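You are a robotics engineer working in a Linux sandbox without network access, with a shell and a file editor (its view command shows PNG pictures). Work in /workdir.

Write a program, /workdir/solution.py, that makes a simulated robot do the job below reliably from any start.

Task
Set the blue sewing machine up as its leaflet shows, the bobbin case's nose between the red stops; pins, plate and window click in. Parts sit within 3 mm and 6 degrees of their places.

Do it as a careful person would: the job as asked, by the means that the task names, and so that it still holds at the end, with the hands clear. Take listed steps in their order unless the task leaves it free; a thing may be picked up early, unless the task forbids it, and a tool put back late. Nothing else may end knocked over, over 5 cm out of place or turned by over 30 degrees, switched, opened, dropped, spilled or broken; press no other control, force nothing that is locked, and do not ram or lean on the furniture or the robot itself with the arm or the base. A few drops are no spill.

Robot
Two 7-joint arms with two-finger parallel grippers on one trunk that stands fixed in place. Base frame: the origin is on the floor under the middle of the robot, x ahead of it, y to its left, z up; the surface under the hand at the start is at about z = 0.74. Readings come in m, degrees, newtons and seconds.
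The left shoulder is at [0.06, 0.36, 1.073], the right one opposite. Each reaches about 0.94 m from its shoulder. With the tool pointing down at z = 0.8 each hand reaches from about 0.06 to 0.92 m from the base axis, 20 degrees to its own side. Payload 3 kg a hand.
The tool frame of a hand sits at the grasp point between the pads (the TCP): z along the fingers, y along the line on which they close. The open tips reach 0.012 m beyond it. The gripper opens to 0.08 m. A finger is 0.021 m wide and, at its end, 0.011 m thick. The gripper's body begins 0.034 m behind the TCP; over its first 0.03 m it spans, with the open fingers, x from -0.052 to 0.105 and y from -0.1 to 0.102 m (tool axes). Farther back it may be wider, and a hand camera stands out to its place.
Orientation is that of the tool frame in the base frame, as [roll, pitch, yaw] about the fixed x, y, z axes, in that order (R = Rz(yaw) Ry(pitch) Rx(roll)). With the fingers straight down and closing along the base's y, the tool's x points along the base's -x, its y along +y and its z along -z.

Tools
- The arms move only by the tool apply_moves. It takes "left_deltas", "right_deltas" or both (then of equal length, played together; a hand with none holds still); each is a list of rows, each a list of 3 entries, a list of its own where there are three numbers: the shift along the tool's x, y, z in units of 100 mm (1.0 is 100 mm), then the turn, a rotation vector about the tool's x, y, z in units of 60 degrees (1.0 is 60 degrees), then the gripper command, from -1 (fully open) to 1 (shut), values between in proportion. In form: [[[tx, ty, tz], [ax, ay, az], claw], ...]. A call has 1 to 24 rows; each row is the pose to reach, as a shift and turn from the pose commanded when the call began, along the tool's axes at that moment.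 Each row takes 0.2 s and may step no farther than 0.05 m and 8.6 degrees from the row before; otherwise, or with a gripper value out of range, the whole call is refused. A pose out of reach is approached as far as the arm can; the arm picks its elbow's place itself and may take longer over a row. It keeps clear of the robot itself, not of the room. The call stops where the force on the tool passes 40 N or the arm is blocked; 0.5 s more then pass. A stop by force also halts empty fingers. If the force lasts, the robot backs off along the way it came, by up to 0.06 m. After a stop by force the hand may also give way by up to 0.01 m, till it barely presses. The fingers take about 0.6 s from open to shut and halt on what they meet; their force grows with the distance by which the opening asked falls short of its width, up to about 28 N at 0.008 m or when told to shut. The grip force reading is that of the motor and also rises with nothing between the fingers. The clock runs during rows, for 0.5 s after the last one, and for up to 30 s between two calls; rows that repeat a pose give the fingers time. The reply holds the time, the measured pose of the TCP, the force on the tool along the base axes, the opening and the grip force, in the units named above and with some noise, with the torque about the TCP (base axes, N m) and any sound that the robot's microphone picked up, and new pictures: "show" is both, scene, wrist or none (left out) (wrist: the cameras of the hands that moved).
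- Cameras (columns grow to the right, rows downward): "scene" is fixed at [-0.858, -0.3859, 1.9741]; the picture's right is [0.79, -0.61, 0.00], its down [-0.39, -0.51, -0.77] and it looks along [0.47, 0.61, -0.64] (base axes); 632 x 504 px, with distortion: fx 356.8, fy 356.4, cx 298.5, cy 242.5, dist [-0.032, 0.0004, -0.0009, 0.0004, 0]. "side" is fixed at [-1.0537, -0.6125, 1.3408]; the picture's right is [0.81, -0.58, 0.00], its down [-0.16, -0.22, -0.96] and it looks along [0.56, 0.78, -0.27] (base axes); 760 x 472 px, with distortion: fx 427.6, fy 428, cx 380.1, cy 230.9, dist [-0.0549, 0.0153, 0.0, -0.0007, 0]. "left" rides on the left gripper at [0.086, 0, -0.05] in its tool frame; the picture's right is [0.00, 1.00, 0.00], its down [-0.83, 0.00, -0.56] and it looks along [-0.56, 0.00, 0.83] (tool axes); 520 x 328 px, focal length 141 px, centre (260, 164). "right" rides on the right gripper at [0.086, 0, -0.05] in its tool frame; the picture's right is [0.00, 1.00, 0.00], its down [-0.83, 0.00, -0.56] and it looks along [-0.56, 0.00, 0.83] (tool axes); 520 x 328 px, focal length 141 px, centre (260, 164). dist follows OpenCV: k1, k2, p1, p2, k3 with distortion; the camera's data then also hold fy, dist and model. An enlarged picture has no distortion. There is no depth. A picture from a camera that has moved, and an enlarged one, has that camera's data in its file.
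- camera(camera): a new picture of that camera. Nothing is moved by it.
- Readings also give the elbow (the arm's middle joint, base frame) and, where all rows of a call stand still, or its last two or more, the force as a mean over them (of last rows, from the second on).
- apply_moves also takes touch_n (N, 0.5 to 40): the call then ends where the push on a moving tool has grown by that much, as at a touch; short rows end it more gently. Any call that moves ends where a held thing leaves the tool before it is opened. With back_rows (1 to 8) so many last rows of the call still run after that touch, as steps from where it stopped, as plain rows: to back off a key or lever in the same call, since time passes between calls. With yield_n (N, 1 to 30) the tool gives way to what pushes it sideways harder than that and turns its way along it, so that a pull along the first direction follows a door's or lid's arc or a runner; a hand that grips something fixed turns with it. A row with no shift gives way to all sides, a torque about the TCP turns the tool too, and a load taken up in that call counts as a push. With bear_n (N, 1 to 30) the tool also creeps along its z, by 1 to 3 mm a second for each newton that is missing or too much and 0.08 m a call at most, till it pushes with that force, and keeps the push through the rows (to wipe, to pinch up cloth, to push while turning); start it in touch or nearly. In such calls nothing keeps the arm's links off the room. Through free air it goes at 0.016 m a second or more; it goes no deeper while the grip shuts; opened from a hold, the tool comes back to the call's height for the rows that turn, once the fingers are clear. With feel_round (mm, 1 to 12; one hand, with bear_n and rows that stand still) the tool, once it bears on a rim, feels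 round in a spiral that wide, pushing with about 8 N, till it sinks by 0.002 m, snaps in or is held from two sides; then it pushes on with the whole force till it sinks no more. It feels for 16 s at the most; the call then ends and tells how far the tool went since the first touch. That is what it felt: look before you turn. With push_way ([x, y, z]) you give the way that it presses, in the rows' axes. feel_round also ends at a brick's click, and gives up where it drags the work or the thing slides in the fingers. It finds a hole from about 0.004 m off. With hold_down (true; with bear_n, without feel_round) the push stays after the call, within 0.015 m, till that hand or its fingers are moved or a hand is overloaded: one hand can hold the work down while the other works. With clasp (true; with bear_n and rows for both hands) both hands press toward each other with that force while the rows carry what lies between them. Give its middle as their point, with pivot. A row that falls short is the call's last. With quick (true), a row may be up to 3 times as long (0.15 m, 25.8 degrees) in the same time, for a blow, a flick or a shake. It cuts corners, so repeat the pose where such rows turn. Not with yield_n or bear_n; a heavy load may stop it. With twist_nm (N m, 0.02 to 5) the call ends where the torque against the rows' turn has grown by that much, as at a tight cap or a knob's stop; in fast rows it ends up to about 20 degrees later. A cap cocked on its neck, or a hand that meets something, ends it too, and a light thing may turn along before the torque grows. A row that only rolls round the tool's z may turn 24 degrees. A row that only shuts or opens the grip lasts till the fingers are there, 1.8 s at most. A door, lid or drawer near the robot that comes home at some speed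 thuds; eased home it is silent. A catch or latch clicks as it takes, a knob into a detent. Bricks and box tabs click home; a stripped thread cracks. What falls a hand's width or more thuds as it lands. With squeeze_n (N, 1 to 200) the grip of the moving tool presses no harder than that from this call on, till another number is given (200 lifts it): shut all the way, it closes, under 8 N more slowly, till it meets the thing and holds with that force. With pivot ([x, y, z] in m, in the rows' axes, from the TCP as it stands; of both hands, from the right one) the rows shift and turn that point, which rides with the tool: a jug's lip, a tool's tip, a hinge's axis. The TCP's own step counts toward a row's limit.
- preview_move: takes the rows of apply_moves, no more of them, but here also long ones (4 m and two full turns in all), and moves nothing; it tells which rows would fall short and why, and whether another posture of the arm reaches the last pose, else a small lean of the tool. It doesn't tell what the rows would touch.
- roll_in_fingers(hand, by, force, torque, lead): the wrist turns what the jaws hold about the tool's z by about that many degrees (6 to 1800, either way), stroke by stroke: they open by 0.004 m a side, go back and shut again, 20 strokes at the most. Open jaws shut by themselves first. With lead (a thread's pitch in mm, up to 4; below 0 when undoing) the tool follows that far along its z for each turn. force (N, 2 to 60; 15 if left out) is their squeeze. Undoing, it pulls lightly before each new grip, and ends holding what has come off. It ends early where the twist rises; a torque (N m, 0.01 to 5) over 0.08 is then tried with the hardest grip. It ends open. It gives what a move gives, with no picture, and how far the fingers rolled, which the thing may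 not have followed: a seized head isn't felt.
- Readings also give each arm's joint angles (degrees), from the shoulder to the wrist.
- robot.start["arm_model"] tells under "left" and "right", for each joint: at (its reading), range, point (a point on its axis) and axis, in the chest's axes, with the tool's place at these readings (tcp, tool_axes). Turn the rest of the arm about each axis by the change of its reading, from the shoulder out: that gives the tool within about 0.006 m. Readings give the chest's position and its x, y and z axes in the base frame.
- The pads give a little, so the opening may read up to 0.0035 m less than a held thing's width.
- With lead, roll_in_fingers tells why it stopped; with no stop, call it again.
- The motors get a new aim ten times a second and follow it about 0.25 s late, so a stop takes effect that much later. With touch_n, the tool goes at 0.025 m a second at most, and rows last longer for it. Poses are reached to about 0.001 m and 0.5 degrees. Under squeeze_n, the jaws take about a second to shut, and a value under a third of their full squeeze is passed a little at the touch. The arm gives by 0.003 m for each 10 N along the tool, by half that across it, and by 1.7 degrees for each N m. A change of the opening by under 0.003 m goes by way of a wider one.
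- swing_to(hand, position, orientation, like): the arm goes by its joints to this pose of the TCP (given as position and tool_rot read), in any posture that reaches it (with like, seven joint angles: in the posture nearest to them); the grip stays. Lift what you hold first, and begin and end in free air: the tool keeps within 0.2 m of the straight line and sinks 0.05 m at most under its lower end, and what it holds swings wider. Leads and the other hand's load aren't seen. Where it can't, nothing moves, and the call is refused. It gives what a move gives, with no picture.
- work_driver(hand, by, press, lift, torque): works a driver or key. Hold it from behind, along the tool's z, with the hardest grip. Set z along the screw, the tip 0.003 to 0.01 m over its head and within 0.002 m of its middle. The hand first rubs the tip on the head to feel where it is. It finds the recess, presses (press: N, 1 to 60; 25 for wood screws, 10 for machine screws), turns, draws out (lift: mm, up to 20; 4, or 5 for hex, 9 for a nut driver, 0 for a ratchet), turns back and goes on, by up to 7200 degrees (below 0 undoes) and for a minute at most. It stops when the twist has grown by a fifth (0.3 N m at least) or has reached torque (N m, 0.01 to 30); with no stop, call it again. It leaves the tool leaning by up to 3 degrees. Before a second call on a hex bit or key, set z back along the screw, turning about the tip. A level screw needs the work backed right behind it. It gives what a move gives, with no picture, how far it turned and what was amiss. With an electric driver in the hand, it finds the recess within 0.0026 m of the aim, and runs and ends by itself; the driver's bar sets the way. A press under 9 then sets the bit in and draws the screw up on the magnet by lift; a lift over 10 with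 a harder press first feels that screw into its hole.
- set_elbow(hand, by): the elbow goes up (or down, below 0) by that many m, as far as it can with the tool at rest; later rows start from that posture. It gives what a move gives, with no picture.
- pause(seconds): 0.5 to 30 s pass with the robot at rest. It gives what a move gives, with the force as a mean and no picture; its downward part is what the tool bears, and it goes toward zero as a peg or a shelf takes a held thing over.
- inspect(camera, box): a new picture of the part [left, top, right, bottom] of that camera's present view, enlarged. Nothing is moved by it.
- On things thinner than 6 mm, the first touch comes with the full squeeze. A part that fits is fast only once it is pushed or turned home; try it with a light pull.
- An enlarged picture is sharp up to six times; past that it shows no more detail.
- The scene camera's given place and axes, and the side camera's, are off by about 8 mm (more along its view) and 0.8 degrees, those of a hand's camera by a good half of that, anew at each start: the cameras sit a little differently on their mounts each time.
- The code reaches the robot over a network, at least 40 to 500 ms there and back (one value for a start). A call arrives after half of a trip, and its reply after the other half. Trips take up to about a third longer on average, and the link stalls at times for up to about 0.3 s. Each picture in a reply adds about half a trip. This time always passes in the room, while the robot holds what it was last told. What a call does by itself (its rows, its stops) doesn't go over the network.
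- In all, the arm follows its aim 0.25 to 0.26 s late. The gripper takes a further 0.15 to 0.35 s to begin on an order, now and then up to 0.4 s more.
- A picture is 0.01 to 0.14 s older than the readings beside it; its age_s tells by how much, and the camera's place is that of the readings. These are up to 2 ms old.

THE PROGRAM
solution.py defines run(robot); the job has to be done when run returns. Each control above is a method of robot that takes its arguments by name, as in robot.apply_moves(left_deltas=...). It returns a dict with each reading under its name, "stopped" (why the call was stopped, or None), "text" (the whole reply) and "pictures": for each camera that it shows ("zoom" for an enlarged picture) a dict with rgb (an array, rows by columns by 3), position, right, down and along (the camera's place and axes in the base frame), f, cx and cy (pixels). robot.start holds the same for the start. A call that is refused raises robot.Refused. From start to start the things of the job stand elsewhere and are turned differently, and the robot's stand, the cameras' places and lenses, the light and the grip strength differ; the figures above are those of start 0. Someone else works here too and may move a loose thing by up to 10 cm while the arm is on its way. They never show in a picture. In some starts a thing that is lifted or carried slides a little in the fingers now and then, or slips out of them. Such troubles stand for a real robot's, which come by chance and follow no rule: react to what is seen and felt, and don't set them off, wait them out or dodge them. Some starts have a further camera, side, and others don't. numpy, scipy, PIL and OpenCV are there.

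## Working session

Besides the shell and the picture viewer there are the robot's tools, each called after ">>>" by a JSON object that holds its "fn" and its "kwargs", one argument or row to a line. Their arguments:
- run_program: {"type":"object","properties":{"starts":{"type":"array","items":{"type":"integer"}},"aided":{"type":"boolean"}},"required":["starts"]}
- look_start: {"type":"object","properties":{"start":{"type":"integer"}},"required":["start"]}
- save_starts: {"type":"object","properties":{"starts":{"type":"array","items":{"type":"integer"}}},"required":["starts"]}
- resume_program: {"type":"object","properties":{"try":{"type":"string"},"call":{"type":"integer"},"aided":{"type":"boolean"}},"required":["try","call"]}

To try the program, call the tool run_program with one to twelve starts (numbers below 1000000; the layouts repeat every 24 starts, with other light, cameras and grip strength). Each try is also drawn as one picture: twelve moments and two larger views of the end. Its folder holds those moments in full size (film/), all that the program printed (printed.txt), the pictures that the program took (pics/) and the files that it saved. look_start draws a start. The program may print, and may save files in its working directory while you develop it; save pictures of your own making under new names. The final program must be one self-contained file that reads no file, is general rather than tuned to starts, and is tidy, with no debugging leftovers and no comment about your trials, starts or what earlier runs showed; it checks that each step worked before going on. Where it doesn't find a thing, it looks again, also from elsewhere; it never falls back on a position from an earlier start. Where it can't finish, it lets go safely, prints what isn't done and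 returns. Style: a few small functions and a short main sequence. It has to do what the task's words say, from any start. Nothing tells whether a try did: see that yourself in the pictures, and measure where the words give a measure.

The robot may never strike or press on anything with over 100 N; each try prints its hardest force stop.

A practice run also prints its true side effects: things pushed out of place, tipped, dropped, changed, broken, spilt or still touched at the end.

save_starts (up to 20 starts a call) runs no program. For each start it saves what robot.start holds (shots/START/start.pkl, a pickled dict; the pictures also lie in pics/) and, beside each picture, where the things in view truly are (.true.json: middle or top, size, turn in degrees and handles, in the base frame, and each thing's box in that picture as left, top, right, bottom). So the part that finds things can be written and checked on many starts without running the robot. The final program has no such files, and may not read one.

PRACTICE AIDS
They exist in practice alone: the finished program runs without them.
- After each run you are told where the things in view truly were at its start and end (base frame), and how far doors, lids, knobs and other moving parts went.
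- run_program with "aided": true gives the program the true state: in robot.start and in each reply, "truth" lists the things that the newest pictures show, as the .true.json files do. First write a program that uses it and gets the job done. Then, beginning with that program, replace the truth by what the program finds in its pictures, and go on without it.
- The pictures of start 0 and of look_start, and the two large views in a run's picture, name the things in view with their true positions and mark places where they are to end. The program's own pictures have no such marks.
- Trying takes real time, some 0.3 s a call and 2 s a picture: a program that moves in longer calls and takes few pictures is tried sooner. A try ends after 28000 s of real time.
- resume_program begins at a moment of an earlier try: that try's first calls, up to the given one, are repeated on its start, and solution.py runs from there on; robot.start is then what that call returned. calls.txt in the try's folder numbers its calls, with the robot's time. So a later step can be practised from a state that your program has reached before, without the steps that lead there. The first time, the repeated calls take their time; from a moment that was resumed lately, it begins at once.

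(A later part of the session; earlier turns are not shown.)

```bash
cd /workdir && cat src/d_arm.py src/e_find.py
```

```text
# ---------------------------------------------------------------- an arm

BODY_POINTS = skin(BODY)
REACH = 719     # from the shoulder to the wrist


class Arm:
    def __init__(self, robot, side, things):
        self.robot, self.side, self.things = robot, side, things
        self.sign = 1 if side == "left" else -1
        self.shoulder = 1000 * np.add(robot.start["arm_model"][side]["point"][0], robot.start["chest position"])
        self.focal, self.mount = robot.start["pictures"][side]["f"], np.zeros(6)
        self.held, self.grip = None, None           # the thing in the fingers and its pose in the tool's axes
        self.other, self.clicks = None, 0
        self.note(robot.start)
        self.opening = 80

    def note(self, reply):
        roll, pitch, yaw = reply[self.side + "_tool_rot"]
        self.pose = frame(1000 * np.array(reply[self.side + "_position"]), yaw, pitch, roll)
        self.width, self.joints = 1000 * reply[self.side + "_gripper_width"], reply[self.side + "_joint angles"]
        if self.held:
            self.held.pose = self.pose @ self.grip

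    def rows(self, poses):
        rows, spin, claw = [], np.zeros(3), float(np.clip(1 - self.opening / 40, -1, 1))
        for step in inv(self.pose) @ np.array(poses):
            short = turn_vector(step)
            spin = min(short, short - 360 * unit(short), key=lambda way: norm(way - spin))
            rows.append([(step[:3, 3] / 100).tolist(), (spin / 60).tolist(), claw])
        return {self.side + "_deltas": rows}

    def play(self, poses, **options):
        """Runs through the poses. Gives why it stopped, or None."""
        for first in range(0, len(poses), 24):
            reply = self.robot.apply_moves(**self.rows(poses[first:first + 24]), show="none", **options)
            self.note(reply)
            self.clicks += reply["text"].count("snap") - reply["text"].count("pop")
            if self.held and "left the tool" in reply["text"]:
                name, self.held = self.held.name, None
                raise Trouble(f"the {name} slipped out of the fingers")
            if reply["stopped"] or "out of reach" in reply["text"] and norm((self.pose - poses[first:first + 24][-1])[:3, 3]) > 3:
                return reply["stopped"] or "out of reach"

    def split(self, pose):
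        """An orientation as the lean of the fingers and a yaw within the range of the last joint."""
        axis = np.cross((0, 0, -1), pose[:3, 2])
        lean = unit(axis) * np.degrees(np.arccos(np.clip(-pose[2, 2], -1, 1)))
        least = -225 if self.sign > 0 else -135
        return np.r_[lean, (heading(moved(pose, 0, -lean) @ tool(0)) - least) % 360 + least]

    def between(self, waypoints, step=35, angle=7.5):
        """Poses along straight lines through the waypoints, without the first."""
        poses = []
        for start, end in zip(waypoints, waypoints[1:]):
            a, b = np.r_[start[:3, 3], self.split(start)], np.r_[end[:3, 3], self.split(end)]
            count = int(max(norm((b - a)[:3]) / step, 1.1 * norm((b - a)[3:]) / angle)) + 1
            poses += [moved(tool(x[:3], x[6]), 0, x[3:6]) for x in np.linspace(a, b, count + 1)[1:]]
        return poses

    def go(self, *waypoints, step=35):
        poses = self.between([self.pose, *waypoints], step)
        stopped = self.play(poses + poses[-1:])
        if stopped:
            raise Trouble(f"the {self.side} hand was stopped: {stopped}")

    def settle(self, goal, within=0.35, tries=4):
        """Comes to the goal closely: a dying wiggle frees the joints from their friction."""
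        for _ in range(tries):
            if norm((self.pose - goal)[:3, 3]) < within:
                return
            sizes = np.linspace(1, 0, 9) * (-1) ** np.arange(9)
            self.play([moved(goal, s * np.array([1.3, 1.3, 0.6]), s * np.full(3, 0.4)) for s in sizes], touch_n=10)

    def touch(self, goal, force, step=1.0):
        """Moves slowly toward the goal. Tells whether it met that force on the way."""
        return self.play(self.between([self.pose, goal], step), touch_n=force) is not None

    def feel_round(self, width, force):
        """Bears down and feels round in a spiral until the held thing sinks."""
        self.play([self.pose] * 3, bear_n=force, feel_round=width, push_way=(-self.pose[2, :3]).tolist())

    def set_opening(self, opening):
        self.opening = opening
        return self.play([self.pose] * 2)

    def wrist(self, pose):
        hub = at(pose, (0, 0, -207))
        back = self.shoulder - hub
        return hub, hub + 88 * unit(back - pose[:3, 2] * (back @ pose[:3, 2]))

    def spare_reach(self, pose):
        """How far the arm is from being stretched, or from the end of its wrist's joints."""
        wrist = self.wrist(pose)[1] - self.shoulder
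        length, level = norm(wrist), norm(wrist[:2])
        if length > REACH:
            return REACH - length
        slope = np.degrees(np.arctan2(-wrist[2], level) + np.arccos((length ** 2 + 47600) / (786 * length))) + 12
        forward = np.degrees(np.arctan2(pose[:2, 2] @ wrist[:2] / level, -pose[2, 2]))
        spin = self.sign * (self.split(pose)[3] - np.degrees(np.arctan2(wrist[1], wrist[0])))
        return min(REACH - length, 3 * (122.5 - slope - forward), 2 * (112 - spin), 2 * (spin + 202))

    def clearance(self, pose, opening=None, ignore=(), load=None):
        """The least distance of hand, forearm and load (a thing and its grip) from everything else."""
        held, grip = load or (self.held, self.grip)
        tips = fingers(self.width if opening is None else opening)
        points = at(pose, np.vstack([BODY_POINTS, tips] + ([at(grip, held.shape.points)] if held else [])))
        hub, wrist = self.wrist(pose)
        joints = [hub, wrist] + [wrist + d * unit(self.shoulder - wrist + (0, 0, 120)) for d in (40, 80, 120, 160)]
        least = points[:len(BODY_POINTS), 2].min() - TABLE
        points, radii = np.vstack([points, joints]), np.r_[np.zeros(len(points)), np.full(len(joints), 54)]
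        for thing in self.things:
            if thing.pose is not None and thing is not held and thing not in ignore:
                if thing.distance(pose[:3, 3]) < 330:
                    least = min(least, (thing.distance(points) - radii).min(),
                                distance(BODY, at(inv(pose) @ thing.pose, thing.shape.slender_points)).min(initial=99))
        return least

    def routes(self, goal):
        """Ways to the goal: straight, or across at some height, nearer to the robot at either end if need be."""
        def exits(pose, height):
            level = raised(pose, TABLE + height - pose[2, 3])
            yield from ([], [level])
            for back in np.outer((70, 110, 160), unit((self.shoulder - pose[:3, 3]) * (1, 1, 0))):
                yield from ([moved(pose, back), moved(level, back)], [moved(level, back)])

        return sorted(([*start, *end[::-1], goal] for height in (70, 100, 130, 170, 220, 300, 380, 440)
                       for start, end in product(exits(self.pose, height), exits(goal, height))), key=self.cost)

    def cost(self, route):
        """A route's length. With a load, it counts the more the higher it runs and the nearer to the table's edge."""
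        corners = np.array([pose[:3, 3] for pose in (self.pose, *route)])
        x, _, z = np.linspace(corners[:-1], corners[1:], 7).T
        danger = 0
        if self.held:
            danger = (z - TABLE) / 60 * (1 + (85 / np.maximum(x - self.things[0].pose[0, 3] - TABLE_EDGE, 10)) ** 2)
        return (norm(np.diff(corners, axis=0), axis=1)[:, None] * (1 + danger * np.ones(7))).mean(1).sum() + len(route)

    def clear_routes(self, goal):
        """The routes that keep their distance from everything, the generous ones first."""
        ends, gaps, verdicts = [(pose[:3, 3], self.clearance(pose)) for pose in (self.pose, goal)], {}, {}

        def has_room(pose, most, widening):
            if (key := pose.round(3).tobytes()) not in gaps:
                gaps[key] = self.clearance(pose) if self.spare_reach(pose) > 0 else -99
            return gaps[key] > min([most] + [gap - 2 + widening * norm(pose[:3, 3] - end) for end, gap in ends])

        def is_clear(start, end, margins):
            if (key := (start.tobytes(), end.tobytes(), margins)) not in verdicts:
                poses = self.between([start, end], 20, 12)
                verdicts[key] = all(has_room(pose, *margins) for pose in poses[::-4] + poses)
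            return verdicts[key]

        if ends[1][1] > 0 and self.spare_reach(goal) > 0:
            for margins, route in product(((20, 0.1), (8, 0), (2.5, 0)), self.routes(goal)):
                if all(is_clear(start, end, margins) for start, end in zip([self.pose] + route, route)):
                    yield route

    def paced(self, route):
        """Poses along the route, the closer together the nearer it comes to anything."""
        poses = [route[0]] + self.between([b for a, b in zip([0] + route, route) if abs(a - b).max() > 1e-6])
        gaps = [self.clearance(pose) for pose in poses]
        return [pose for i in range(len(poses) - 1) for pose in
                self.between(poses[i:i + 2], max(12, 1.5 * min(gaps[i:i + 2])))] or route[-1:]

    def travel(self, goal, then=(), untwist=True):
        """Goes to the goal by a clear way, if there is one and the arm can go on to the later poses."""
        route = None
        for route in islice(self.clear_routes(goal), 0, 17, 8):
            rows = self.between([self.pose, *route, *then], 400, 45)
            if "short" not in self.robot.preview_move(**self.rows(rows[:24]))["text"]:
                self.go(*self.paced([self.pose, *route]))
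                return True
        if route and untwist and self.is_twisted():
            self.park()
            return self.travel(goal, then, False)
        return False

    def reach(self, goal, then=(), untwist=True):
        if not self.travel(goal, then, untwist):
            raise Trouble(f"the {self.side} hand has no clear way to {goal[:3, 3].round()}")

    def is_twisted(self):
        return max(abs(self.joints[2]), abs(self.joints[4])) > 30

    def park(self):
        """Goes to the resting place, where the upper arm stands upright and can be turned back."""
        rest = tool((570, 430 * self.sign, TABLE + 400))
        if norm(self.pose - rest) > 10:
            self.travel(rest, untwist=False) or self.reach(moved(self.pose, (rest - self.pose)[:3, 3]), untwist=False)
        if self.is_twisted() or norm(self.pose - rest) > 10:
            self.note(self.robot.swing_to(hand=self.side, position=(rest[:3, 3] / 1000).tolist(),
                                          orientation=[180, 0, 180], like=[0, 0, 0, 115, 0, 65, 0]))

    def look(self, point, radius):
        """An enlarged picture of what lies within radius of the point."""
        x, y, depth = at(inv(self.pose @ CAMERA), point) - self.mount[:3]
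        scale = self.focal / max(depth, 20)
        middle, half = (260, 164) + scale * np.array([x, y]), max(scale * radius, 20)
        half = np.minimum(np.array([520 / 328, 1]) * half, (260, 164))
        middle = np.clip(middle, half, (520, 328) - half)
        window = [int(round(v)) for v in (*middle - half, *middle + half)]
        return View(self.robot.inspect(camera=self.side, box=window)["pictures"]["zoom"], self.pose, self.mount)


def viewpoint(point, away, yaw, tilt, lean):
    """The hand's pose from which its camera sees the point that far away and lean degrees off its axis."""
    pose = tool((0, 0, 0), yaw, tilt)
    return moved(pose, point - at(pose @ CAMERA @ frame(roll=-lean), (0, 0, away)))


# ---------------------------------------------------------------- finding things

PARTS = {"left felt": FELT, "right felt": FELT, "plate": PLATE, "cone": CONE, "attachment": ATTACHMENT,
         "pin block": PIN_BLOCK, "bobbin case": CASE, "spool": SPOOL, "window": WINDOW, "wound bobbin": WOUND_BOBBIN,
         "hook": HOOK, "bare bobbin": BARE_BOBBIN, "spool holder": HOLDER}     # the most striking first
LEVELS = (0, 8, TRAY_LEVEL, BASE_TOP, BED_TOP)      # above the table, where a stray part may lie
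# The middles of the pictures that cover the table, in the machine's axes.
LEFT_TILES = [(-75, 230), (95, 230), (95, 490), (-75, 490)]
FAR_TILES = [(-120, 60), (-20, 360), (190, 300), (0, 640)]
RIGHT_TILES = [(-120, -100), (-40, -300), (180, 60), (180, -160)]
# Viewpoints as (distance, yaw, tilt, lean).
HOLE_VIEWS = [(250, 0, -10, -15), (220, 50, -10, -25), (250, 80, 10, 0), (160, 20, 25, -30), (135, 10, 0, 12),
              (220, -40, 0, -5), (300, 0, 30, 0)]
FELT_VIEWS = [(330, 0, 20, 0), (260, -40, 0, -5), (280, -75, -10, -25), (170, -20, 0, -20), (300, 0, -20, 0),
              (250, 50, -10, -25), (280, 80, 10, 0), (170, 30, 10, -32)]


def find_machine(arm):
    """The machine's rough pose, from the hand's whole picture."""
    for shift in ((0, 0, 0), (-60, 0, 60), (0, 100, 0), (0, -200, 0)):
        arm.go(moved(arm.pose, shift))
        view = View(arm.robot.camera(camera=arm.side)["pictures"][arm.side], arm.pose, arm.mount)
        for pose in search(view, MACHINE, frame((700, -200, TABLE)), (200, 250, 0), range(-20, 21, 5), 5, 1):
            return refine([view], MACHINE, pose, (10, 10, 0, 0, 0, 5), reaches=(6, 4, 3))
    raise Trouble("the machine was not found")


def calibrate(arm, shape, pose, point, radius, viewpoints):
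    """Looks at a shape from many sides, to learn both its pose and the camera's mount."""
    target = at(pose, point)
    views = [arm.look(target, radius) for away, yaw, tilt, lean in viewpoints
             if arm.travel(viewpoint(target, away, yaw, tilt, lean))]
    for span in (22, 6):
        arm.mount, pose, count = fit_mount(views, shape, pose, span)
    print(arm.side, len(views), arm.mount.round(2), pose[:3, 3].round(2), round(heading(pose), 2))
    if count < 4:
        raise Trouble(f"the {arm.side} camera could not be measured")
    return pose


def overview(arm, point, radius, away=370):
    """A picture of what lies around the point, from as nearly above as the arm can get."""
    x, y, _ = point - arm.shoulder
    for tilt, lean in ((-10, -10), (0, -10), (-10, 10), (0, 0), (0, 10), (10, 0), (20, 0)):
        pose = viewpoint(point, away, np.degrees(np.arctan2(y, x)) / 2, tilt, lean)
        if arm.clearance(pose) > 15 and arm.travel(pose):
            return arm.look(point, radius)


def levels_at(place, thing, things):
    """The heights of the surfaces on which the thing could lie at that place."""
    return [TABLE] + [other.pose[2, 3] + solid[2] + solid[5] for other in things
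                      if other is not thing and other.pose is not None for solid in other.shape.solids
                      if distance([solid], np.r_[at(inv(other.pose), place)[:2], solid[2]]) < 1]


def rest(view, shape, pose, levels, others):
    """Tells the height of a thing by its size in the picture. If one of the levels is near, it rests on that."""
    pose = refine([view], shape, pose, (9, 9, 15, 0, 0, 0), others)
    ray, drop = shape.middle(pose) - view.eye, min(np.subtract(levels, shape.sole(pose)[2]), key=abs)
    return moved(pose, ray / ray[2] * drop) if abs(drop) < 5 else pose


def is_possible(place, thing, things, known):
    """Whether nothing else stands at that place and, if all around is known, something bears the thing there."""
    others = [other for other in things if other is not thing and other.pose is not None and other.shape is not UNKNOWN]
    gap = place[2] - max(levels_at(place, thing, others))
    return gap > -2 and (gap < 6 or not known) and all(
        norm((other.middle - place)[:2]) > 12 for other in others if other.shape.radius < 30)


def spot(sights, thing, things, levels, postures=(np.eye(4),)):
    """The pose of the thing at one of the levels near the point of one of the sights (a view and a point), or None."""
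    shape, best = thing.shape, (0.5, None)
    for (view, point), level, posture in product(sights, levels, postures):
        size, period = (shape.height / 2, 360) if is_lying(posture) else (shape.radius, shape.period or 1)
        step = 1.5 if size < 25 else 2.5
        yaws = np.arange(0, period, np.degrees(2 * step / max(size, 25)))
        for pose in search(view, shape, frame((*point[:2], TABLE + level)) @ posture, (160, 160, 0), yaws, step, 4):
            if is_possible(shape.sole(pose), thing, things, len(levels) > 1):
                pose = align(view, shape, pose, reaches=(1.3 * step, 1, 0.8))
                score = agreement(view, shape, refine([view], shape, pose, (3, 3, 5, 0, 0, 0), reaches=(1,)))
                best = max(best, (score, pose), key=lambda item: item[0])
    print("spot", thing.name, round(best[0], 2), None if best[1] is None else (best[1][:3, 3].round(), is_lying(best[1])))
    return best[1]


def survey(arm, tiles):
    """Pictures of the table beside the machine, each with the point in its middle."""
    points = [at(arm.things[0].pose, (x, y, 0)) for x, y in tiles]
    return [(view, point) for point in points if (view := overview(arm, point, 125))]


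def find_laid_out(arm, thing, sights):
    """The pose of a thing that is still as it was laid out. If the sights don't show it, adds some from elsewhere."""
    for tiles in ((), FAR_TILES, np.add(LEFT_TILES, (40, 60))):
        sights += survey(arm, tiles)
        if (pose := spot(sights, thing, arm.things, [thing.shape.level])) is not None:
            return pose
    raise Trouble(f"the {thing.name} was not found")


def find_parts(left, right):
    """Finds the machine and the parts, and learns the cameras' mounts. Gives the things by name."""
    things = left.things
    machine = Thing("machine", MACHINE, find_machine(right))
    unknown = Thing("unknown", UNKNOWN, machine.pose)
    things += [machine, Thing("leaflet", LEAFLET, machine.pose), unknown]
    left.park()
    machine.pose = calibrate(right, MACHINE_HOLES, machine.pose, (52, -20, MACHINE_TOP), 45, HOLE_VIEWS)
    right.park()
    sights = survey(left, LEFT_TILES)
    calibrate(left, FELT, find_laid_out(left, Thing("felt", FELT), sights), (0, 0, 4), 30, FELT_VIEWS)
    for view, _ in sights:
        view.remount(left.mount)
    for name, shape in PARTS.items():
        things.append(Thing(name, shape))
        things[-1].pose = find_laid_out(left, things[-1], sights)
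    things.remove(unknown)
    named = {thing.name: thing for thing in things}
    plate = named["plate"].pose
    side = np.sign(at(inv(plate), named["window"].middle)[1])
    things.append(Thing("tray", TRAY, plate @ frame(yaw=90 + 90 * side) @ frame((0, -90, -TRAY_LEVEL))))
    for name, y in (("left pin", 27.5), ("right pin", -27.5)):
        things.append(Thing(name, PIN, named["pin block"].pose @ frame((0, y, 6))))
    return {thing.name: thing for thing in things}


def measure(view, thing, things, guess, span=10, depth=14):
    """The thing's pose from a close view, if it is within span beside the guess and within depth above or below it."""
    shape, best = thing.shape, (0.55, None)
    others = [other for other in things
              if other.shape in (PIN, PIN_BLOCK) and other is not thing and other.pose is not None]
    yaws = range(-6, 7, 2) if is_lying(guess) else (-6, 0, 6) if shape.period else (0,)
    for reach in sorted({0, depth}):
        for pose in search(view, shape, guess, (span, span, reach), yaws, 1, 2, others):
            levels = [shape.sole(guess)[2], TABLE + TRAY_LEVEL] + levels_at(shape.sole(pose), thing, things)
            pose = align(view, shape, rest(view, shape, pose, levels, others) if reach else pose, others)
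            score = agreement(view, shape, pose, others) - 0.01 * min(abs(pose - guess)[2, 3], 8)
            best = max(best, (score, pose), key=lambda item: item[0])
    print("  measure", thing.name, *(["9 9 9 9"] if best[1] is None else [(best[1] - guess)[:3, 3], round(heading(inv(guess) @ best[1]), 1)]), round(best[0], 2))
    return best[1]


def find_near(arm, thing, place, postures):
    """Looks for the thing around the place, with the nearer hand that gets there."""
    point = np.r_[place[:2], TABLE]
    for looker in sorted((arm, arm.other), key=lambda a: norm(a.shoulder - point)):
        looker.other.park()
        if view := overview(looker, point, 115):
            return spot([(view, point)], thing, arm.things, LEVELS, postures)


def find_anywhere(arm, thing, last, postures):
    """Looks for the thing around the pose where it last was, and then all over the table."""
    pose = None if last is None else find_near(arm, thing, thing.shape.middle(last), postures)
    for looker, tiles in zip(sorted((arm, arm.other), key=lambda a: -a.sign), (LEFT_TILES + FAR_TILES, RIGHT_TILES)):
        for tile in tiles if pose is None else ():
            looker.other.park()
            if (pose := spot(survey(looker, [tile]), thing, arm.things, LEVELS, postures)) is not None:
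                break
    return pose


def find_in_block(arm, pin):
    """The pin's pose if it stands in its block."""
    block = next(thing for thing in arm.things if thing.shape is PIN_BLOCK)
    block.pose = find_anywhere(arm, block, block.pose, block.shape.postures)
    for y in (-27.5, 27.5) if block.pose is not None else ():
        pose = block.pose @ frame((0, y, 6))
        if view := overview(arm if arm.sign > 0 else arm.other, PIN.middle(pose), 60, 250):
            if (pose := measure(view, pin, arm.things, pose, 6, 0)) is not None:
                return pose


def find_again(arm, thing, seat):
    """Looks for a thing at its seat if it last was there, and otherwise wherever it may have got to."""
    shape, last, thing.pose = thing.shape, thing.pose, None
    was_at_seat = norm((last - seat)[:2, 3]) < 40
    if was_at_seat:
        if view := overview(arm, shape.middle(seat), max(shape.radius, shape.height / 2) + 25, 200 + shape.height / 2):
            thing.pose = measure(view, thing, arm.things, seat, 15, 0)
    if thing.pose is None and shape is PIN and last[2, 3] < TABLE + 25 and not is_lying(last):
        thing.pose = find_in_block(arm, thing)
    if thing.pose is None:
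        thing.pose = find_anywhere(arm, thing, last, shape.postures[shape is PIN:])
    if thing.pose is None and not was_at_seat:
        raise Trouble(f"the {thing.name} was not found")
    thing.pose = seat if thing.pose is None else thing.pose
```

```bash
cd /workdir && cat src/f_handle.py
```

```text
# ---------------------------------------------------------------- choosing a grip

def room(arm, hand, hold, thing, rise):
    """How well the arm can come down to that pose, with open fingers round the thing; under 0 if it can't."""
    reach = min(arm.spare_reach(hand), arm.spare_reach(raised(hand, rise)) + 2)
    opening = hold.width + 2 * hold.gap
    gap = np.interp(reach, (-900, 1, 8, 48), (-900, 0, 5, 12)) if at(hand, fingers(opening))[:, 2].min() > TABLE else -50
    for up in (0, rise / 2, rise) if reach > -15 else ():
        gap = min(gap, arm.clearance(raised(hand, up), opening, [thing]))
        if gap < 0:
            break
    return gap if reach > -15 else gap - 50


def ways(arm, thing, pose, hold, rise=50):
    """The room for each usable way to hold the thing at that pose."""
    rooms = {way: room(arm, pose @ inv(hold.grip(*way)), hold, thing, rise) * (1 - hold.tilts.index(way[1]) / 20)
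             for way in product(hold.yaws, hold.tilts, hold.offsets)}
    return {way: value for way, value in rooms.items() if value > 0}


def optimum(value, bounds):
    return differential_evolution(lambda x: -value(x), bounds, strategy="rand1bin", maxiter=50, popsize=20,
                                  polish=False, seed=0).x


def slanted_hold(arm, thing, hold):
    """The slanted variant of the hold that has the most room at a thing which is hard to get at."""
    shape = thing.shape
    most_roll = 35 if shape in (SPOOL, CONE, ATTACHMENT) else 0

    def variant(x):
        yaw = hold.yaws[int(x[0] * len(hold.yaws) / 360)] if shape.period else round(x[0])
        return hold.slanted(shape.height, tuple(range(yaw, yaw + 360, shape.period or 15)), x[1], x[2] * most_roll)

    def value(x):
        trial = variant(x)
        grip = trial.grip(trial.yaws[0], *trial.tilts, *trial.offsets)
        return room(arm, thing.pose @ inv(grip), trial, thing, 50) - abs(trial.roll) / 20 - abs(x[1]) / 60

    return variant(optimum(value, [(0, 359.9), (-85, 85) if shape is PIN else (-60, 60), (-1, 1)]))


def handiest(arm, thing, hold):
    """The most room that either hand has at the thing, that hand, and the hold or a slanted variant of it."""
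    def best(options):
        return max(((max(ways(hand, thing, thing.pose, option).values(), default=0), hand, option)
                    for hand, option in options), key=lambda item: item[0])

    plain = best([(arm, hold), (arm.other, hold)])
    if plain[0] > 3 or is_lying(thing.pose):
        return plain
    return best([plain[1:]] + [(hand, slanted_hold(hand, thing, hold)) for hand in (arm, arm.other)])


def pairs(here, there, shape):
    """Ways to take a thing here and to leave it there with one grip, the roomiest first."""
    found = [(a, b) for a, b in product(here, there) if a[1:] == b[1:] and (a[0] - b[0]) % (shape.period or 1) == 0]
    return sorted(found, key=lambda pair: 1 / here[pair[0]] + 1 / there[pair[1]])


def free_places(things, thing, posture=np.eye(4)):
    """Poses in which the thing can stand on the table for a while, the handiest first."""
    others = [other for other in things if other is not thing and other.pose is not None]
    for x, y in sorted(product(range(-150, 100, 40), range(-30, 500, 40)), key=lambda p: norm(np.subtract(p, (-70, 215)))):
        pose = things[0].pose @ frame((x, y, 0)) @ posture
        if min(other.distance(at(pose, thing.shape.points)).min() for other in others) > 20:
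            yield pose


# ---------------------------------------------------------------- picking up

def look_at(arm, thing, span=10):
    """Notes the pose of a thing that the camera faces."""
    view = arm.look(thing.middle, max(thing.shape.radius, thing.shape.height / 2) + span)
    pose = measure(view, thing, arm.things, thing.pose, span, 0 if thing.shape is PIN else 14)
    if pose is None:
        raise Trouble(f"the {thing.name} is not where it should be")
    thing.pose = pose


def lookout(hand, thing):
    """A pose, turned like that hand, from which the camera sees all of the thing from above."""
    camera = hand @ CAMERA
    away = max(150, 2.8 * thing.shape.radius) + thing.shape.height / 2
    return moved(hand, thing.middle - away * unit(camera[:3, 2] - (0, 0, 0.9)) - camera[:3, 3])


def close_on(arm, thing, hold, grip):
    if arm.set_opening(0):
        arm.set_opening(0)
    print("  width", arm.width)
    if abs(arm.width + 1 - hold.width) > 4:
        arm.set_opening(hold.width + 2 * hold.gap)
        thing.misses += 1
        raise Trouble(f"the fingers missed the {thing.name}")
    arm.held, arm.grip = thing, inv(arm.pose) @ thing.pose
    arm.grip[1, 3] = grip[1, 3]


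def grasp(arm, thing, hold, grip):
    """Measures the thing's place, comes down on it, closes the fingers and lifts it."""
    look_at(arm, thing)
    hand = thing.pose @ inv(grip)
    arm.reach(raised(hand, at(thing.pose, thing.shape.points)[:, 2].max() - hand[2, 3] + 35))
    if arm.touch(hand, 4, 3) and (arm.pose - hand)[2, 3] > 2:
        thing.misses += 1
        raise Trouble(f"the fingers met something above the {thing.name}")
    arm.settle(hand, 0.7, 1)
    close_on(arm, thing, hold, grip)
    arm.go(raised(arm.pose, 40))


def best_room(rooms, there, shape):
    return max((rooms[way] for way, _ in pairs(rooms, there, shape)), default=0)


def pick(arm, thing, hold, there):
    """Takes the thing in a way that suits one of the ways there. Tells whether the arm could get at it."""
    here, best = ways(arm, thing, thing.pose, hold), {}
    for way, later in pairs(here, there, thing.shape):
        best.setdefault(way, later)
    options = list(best.items())[:4 + thing.misses]
    for way, later in options[thing.misses:] + options[:thing.misses]:
        hand = thing.pose @ inv(hold.grip(*way))
        arm.other.park()
        arm.opening = hold.width + 2 * hold.gap
        if any(arm.travel(pose, [hand]) for pose in (lookout(hand, thing), raised(hand, thing.shape.height + 50))):
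            print(" ", arm.side, "way", way, round(here[way], 1), later, round(there[later], 1))
            thing.pose = thing.pose @ frame(yaw=way[0] - later[0])
            grasp(arm, thing, hold, hold.grip(*later))
            return True
    return False


def shove(arm, thing, stroke, hold):
    """Pushes the thing along the table with the base of the held cone, leaning the cone to where the hand has room."""
    start = thing.shape.sole(thing.pose) - (thing.shape.radius + 26) * unit(stroke)
    start, stroke = frame(start, np.degrees(np.arctan2(stroke[1], stroke[0]))), stroke + 7 * unit(stroke)

    def hand(x):
        return start @ frame((0, 0, 4 + norm(x[1:]) / 3), 0, *x[1:]) @ frame(yaw=x[0]) @ inv(arm.grip)

    def value(x):
        return min(room(arm, moved(hand(x), shift), hold, thing, 20) for shift in (0, stroke)) - norm(x[1:]) / 20

    best = optimum(value, [(0, 360), (-20, 0), (-30, 30)])
    print("  shove", value(best), best, stroke)
    arm.reach(hand(best))
    look_at(arm, thing)
    arm.touch(moved(hand(best), stroke), 6, 3)
    thing.pose = moved(thing.pose, (arm.pose - hand(best))[:3, 3] * (1, 1, 0) - 7 * unit(stroke))
    arm.go(moved(arm.pose, -7 * unit(stroke)))
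    look_at(arm, thing)


def push_out(arm, thing):
    """Pushes the thing out from behind the machine, where no hand fits, with the cone to lengthen the hand."""
    cone, hold = next(other for other in arm.things if other.shape is CONE), Hold(28, 80, (-15,))
    fetch(arm, cone, hold, dict.fromkeys(product((0,), hold.tilts, hold.offsets), 12))
    others = [other for other in arm.things if other not in (thing, cone)]
    for _ in range(6):
        way = (at(arm.things[0].pose, (125, 225, 0)) - thing.middle) * (1, 1, 0)
        strokes = [length * unit(way) for length in (35, 25, 15) if length < norm(way) + 5 and all(
            other.distance(at(thing.pose, thing.shape.points) + length * unit(way)).min() > 4 for other in others)]
        if not strokes:
            break
        shove(arm, thing, strokes[0], hold)
    set_aside(arm)


def relay(arm, thing, hold, there, least):
    """Lets the hand that has most room, and more than least, set the thing where the arm can grip it as it needs."""
    loose = hold if thing.shape is FELT else replace(hold, tilts=(0, 15, -15, 27, -27, 40, -40, 50, -50))
    if 8 < thing.shape.height < 20 and thing.pose[2, 3] > TABLE + 30:
        loose = replace(loose, offsets=((0, 0, thing.shape.height - hold.height - 3.7),))
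    if is_lying(thing.pose):
        loose = replace(hold, tilts=(-70, -78, 65), offsets=((3, 0, 0),))
    x, y, _ = at(inv(arm.things[0].pose), thing.middle)
    if 0 and thing.shape is SPOOL and x > 97 and -200 < y < 190:
        push_out(min(arm, arm.other, key=lambda hand: hand.sign), thing)
    most, helper, loose = handiest(arm, thing, loose)
    places = (place for place in free_places(arm.things, thing)
              if best_room(ways(arm, thing, place, hold), there, thing.shape) > 3)
    for place in islice(places, 4 * (most > least)):
        if pick(helper, thing, loose, ways(helper, thing, place, loose)):
            return put_down(helper, place)


def fetch(arm, thing, hold, there):
    """Gets the thing into the arm's hand, held in one of the ways there."""
    room = best_room(ways(arm, thing, thing.pose, hold), there, thing.shape)
    if room < 3:
        relay(arm, thing, hold, there, 2 * room)
    if not pick(arm, thing, hold, there):
        relay(arm, thing, hold, there, 0)
        if not pick(arm, thing, hold, there):
            raise Trouble(f"neither hand can get at the {thing.name}")


def bearing(grip):
    """The heading of a tilted hand's fingers in the axes of the thing that it holds."""
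    return np.degrees(np.arctan2(grip[2, 1], grip[2, 0]))


def hand_over(giver, hold, grip):
    """Passes the held round thing to the other hand, which faces the giver in the air in front of the robot."""
    thing, taker = giver.held, giver.other
    giver.grip = giver.grip @ frame(yaw=bearing(giver.grip) - bearing(grip) + 180)
    tilt = np.degrees(np.arccos(giver.grip[2, :3] @ grip[2, :3])) / 2
    meeting = tool(at(giver.things[0].pose, (-90, 260, 230)), -90 * taker.sign, tilt)
    giver.reach(meeting @ grip @ inv(giver.grip))
    check_grip(giver)
    taker.opening = hold.width + 20
    hand = thing.pose @ inv(grip)
    taker.reach(hand @ frame((0, 0, -90)))
    taker.go(hand @ frame((0, 0, -25)))
    taker.touch(hand, 4, 3)
    taker.settle(hand, 0.7, 1)
    close_on(taker, thing, hold, grip)
    giver.held = None
    giver.set_opening(hold.width + 20)
    giver.go(giver.pose @ frame((0, 0, -90)))
    giver.park()


# ---------------------------------------------------------------- putting down

def check_grip(arm):
    """Looks at the thing in the fingers and notes how far it has slid and turned."""
    thing, shape, half = arm.held, arm.held.shape, arm.width / 2 + 0.5
    view = arm.look(thing.middle, max(24, shape.radius + 10, shape.height / 2 + 10))
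    pads = [Thing("", Shape([box(-9, 9, half, half + 15, -34, 12), box(-9, 9, -half - 15, -half, -34, 12)]), arm.pose)]
    is_edge_on = shape.height < 20 and unit(at(inv(thing.pose), view.eye))[2] < 0.45
    best = thing.pose if is_edge_on else best_fit(view, shape, thing.pose, arm.pose, pads)
    if shape is CASE:
        best = pointed(view, shape, best, 40)
    print("  held", round(arm.width, 1), "agree", round(agreement(view, shape, thing.pose, pads), 2), round(agreement(view, shape, best, pads), 2), "shift 0", (best - thing.pose)[:3, 3], turn_vector(inv(thing.pose) @ best))
    thing.pose, arm.grip = best, inv(arm.pose) @ best


def best_fit(view, shape, pose, hand, others):
    """The pose into which a thing has slid between the fingers of that hand; the noted one unless the view is clear."""
    pivot = hand @ frame((0, 0, 9))
    unslid = refine([view], shape, pose, (0, 1, 0, 0, 0, 0), others, axes=pivot)
    starts = [unslid]
    for pitch in (0, -10, 10):
        turned = pivot @ frame(pitch=pitch) @ inv(pivot) @ unslid
        starts += search(view, shape, turned, (6, 0, 6), step=0.75, count=1, others=others, axes=hand)

    def merit(fit):
        shift = norm(at(fit, shape.points) - at(unslid, shape.points), axis=1).mean()
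        return agreement(view, shape, fit, others) - 0.02 * shift - 0.005 * norm(turn_vector(inv(pose) @ fit))

    best = max((refine([view], shape, start, (2, 0.3, 2, 0, 4, 0), others, axes=pivot) for start in starts), key=merit)
    return best if merit(best) > merit(unslid) + 0.04 else pose


def above(arm, seat):
    return (arm.held.pose - seat)[2, 3]


def lower(arm, seat, entry, leave, shy):
    """Brings the held thing to entry above its seat and shy short of it, then down to leave above it.

    If it catches on a rim, feels round for the way in."""
    arm.reach(raised(seat @ inv(arm.grip), entry + 18), [seat @ inv(arm.grip)])
    check_grip(arm)
    hand = seat @ inv(arm.grip)
    start = raised(seat @ frame((-shy, 0, 0)) @ inv(arm.grip), entry)
    if not arm.touch(start, 3, 4):
        arm.settle(start)
    for width in (3, 5, 8, None):
        if not arm.touch(raised(arm.pose, max(leave - 1 - above(arm, seat), -8)), 3) and above(arm, seat) > leave + 1:
            arm.touch(raised(arm.pose, leave - 1 - above(arm, seat)), 4, 3)
        print("  lowered", (arm.pose - hand)[:3, 3])
        if above(arm, seat) < leave + 2:
            break
        if not width:
            raise Trouble(f"the {arm.held.name} does not go in")
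        arm.feel_round(width, 8)
    centred = raised(hand, above(arm, seat) + 0.5)
    if norm((arm.pose - centred)[:2, 3]) > 1 and not arm.touch(centred, 3):
        arm.settle(centred, 0.5, 1)
        print("  lowered", (arm.pose - hand)[:3, 3])


def let_go(arm, pose, gap, rise):
    """Opens the fingers by gap a side and draws them up."""
    arm.set_opening(arm.width + 1 + 2 * gap)
    arm.held.pose, arm.held = pose, None
    arm.go(raised(arm.pose, max(rise, 25)), step=15)


def put_down(arm, place):
    shape = arm.held.shape
    arm.reach(raised(place @ inv(arm.grip), 25))
    check_grip(arm)
    hand = place @ inv(arm.grip)
    arm.touch(raised(hand, 4), 3, 4)
    arm.touch(raised(hand, -3), 2)
    print("  put down", (arm.pose - hand)[:3, 3])
    let_go(arm, place, 5, shape.height + 25)


@dataclass
class Press:
    """How the finger tips press on the middle of a part."""
    height: float                 # at which they come to rest above the part's seat
    opening: float = 0
    tilt: float = 27
    yaw: float = 0
    sway: tuple = (2.5, 2.5, 0)   # along x, along y and about z, to rub the part in


def rub(arm, shift, sway):
    """Presses down and sways while it goes by the shift, so that a part under the tips finds its seat."""
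    poses = []
    for angle in np.linspace(0, 4 * np.pi, 23):
        size = min(1, angle / 2, (4 * np.pi - angle) / 2)
        x, y, twist = size * np.multiply(sway, (np.cos(angle), np.sin(angle), np.sin(angle / 2)))
        poses.append(moved(arm.pose, shift * min(1, angle / 2) + (x, y, 0), (0, 0, twist)))
    arm.play(poses, bear_n=5, push_way=(-arm.pose[2, :3]).tolist())
    arm.go(raised(arm.pose, 5))


def press(arm, part, seat, how, clicks):
    """Presses on a part until it is down and there have been that many clicks; rubs it if it stands proud."""
    arm.opening, snaps = how.opening, arm.clicks < clicks
    tips = frame((-10.5 * min(how.tilt / 15, 1), 0, -12))
    hand, home = (tool(at(pose, (0, 0, how.height)), how.yaw, how.tilt) @ tips for pose in (part.pose, seat))
    arm.reach(raised(hand, 22))
    for rubs_left in (2, 1, 0):
        arm.touch(raised(hand, 7), 3, 4)
        arm.touch(raised(hand, -6), 12 if snaps else 3)
        height = (arm.pose - home)[2, 3]
        print("  pressed", (arm.pose - home)[:3, 3], arm.clicks)
        is_home = arm.clicks >= clicks if snaps else -1.5 < height < 0.8
        if is_home or height < -4 or not rubs_left:
            break
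        rub(arm, (home - hand)[:3, 3] * (1, 1, 0), how.sway)
        hand = home
    arm.go(raised(arm.pose, 22))
    if not is_home:
        part.pose = raised(seat, max(height, 0))
        raise Trouble(f"the {part.name} is not home")
```

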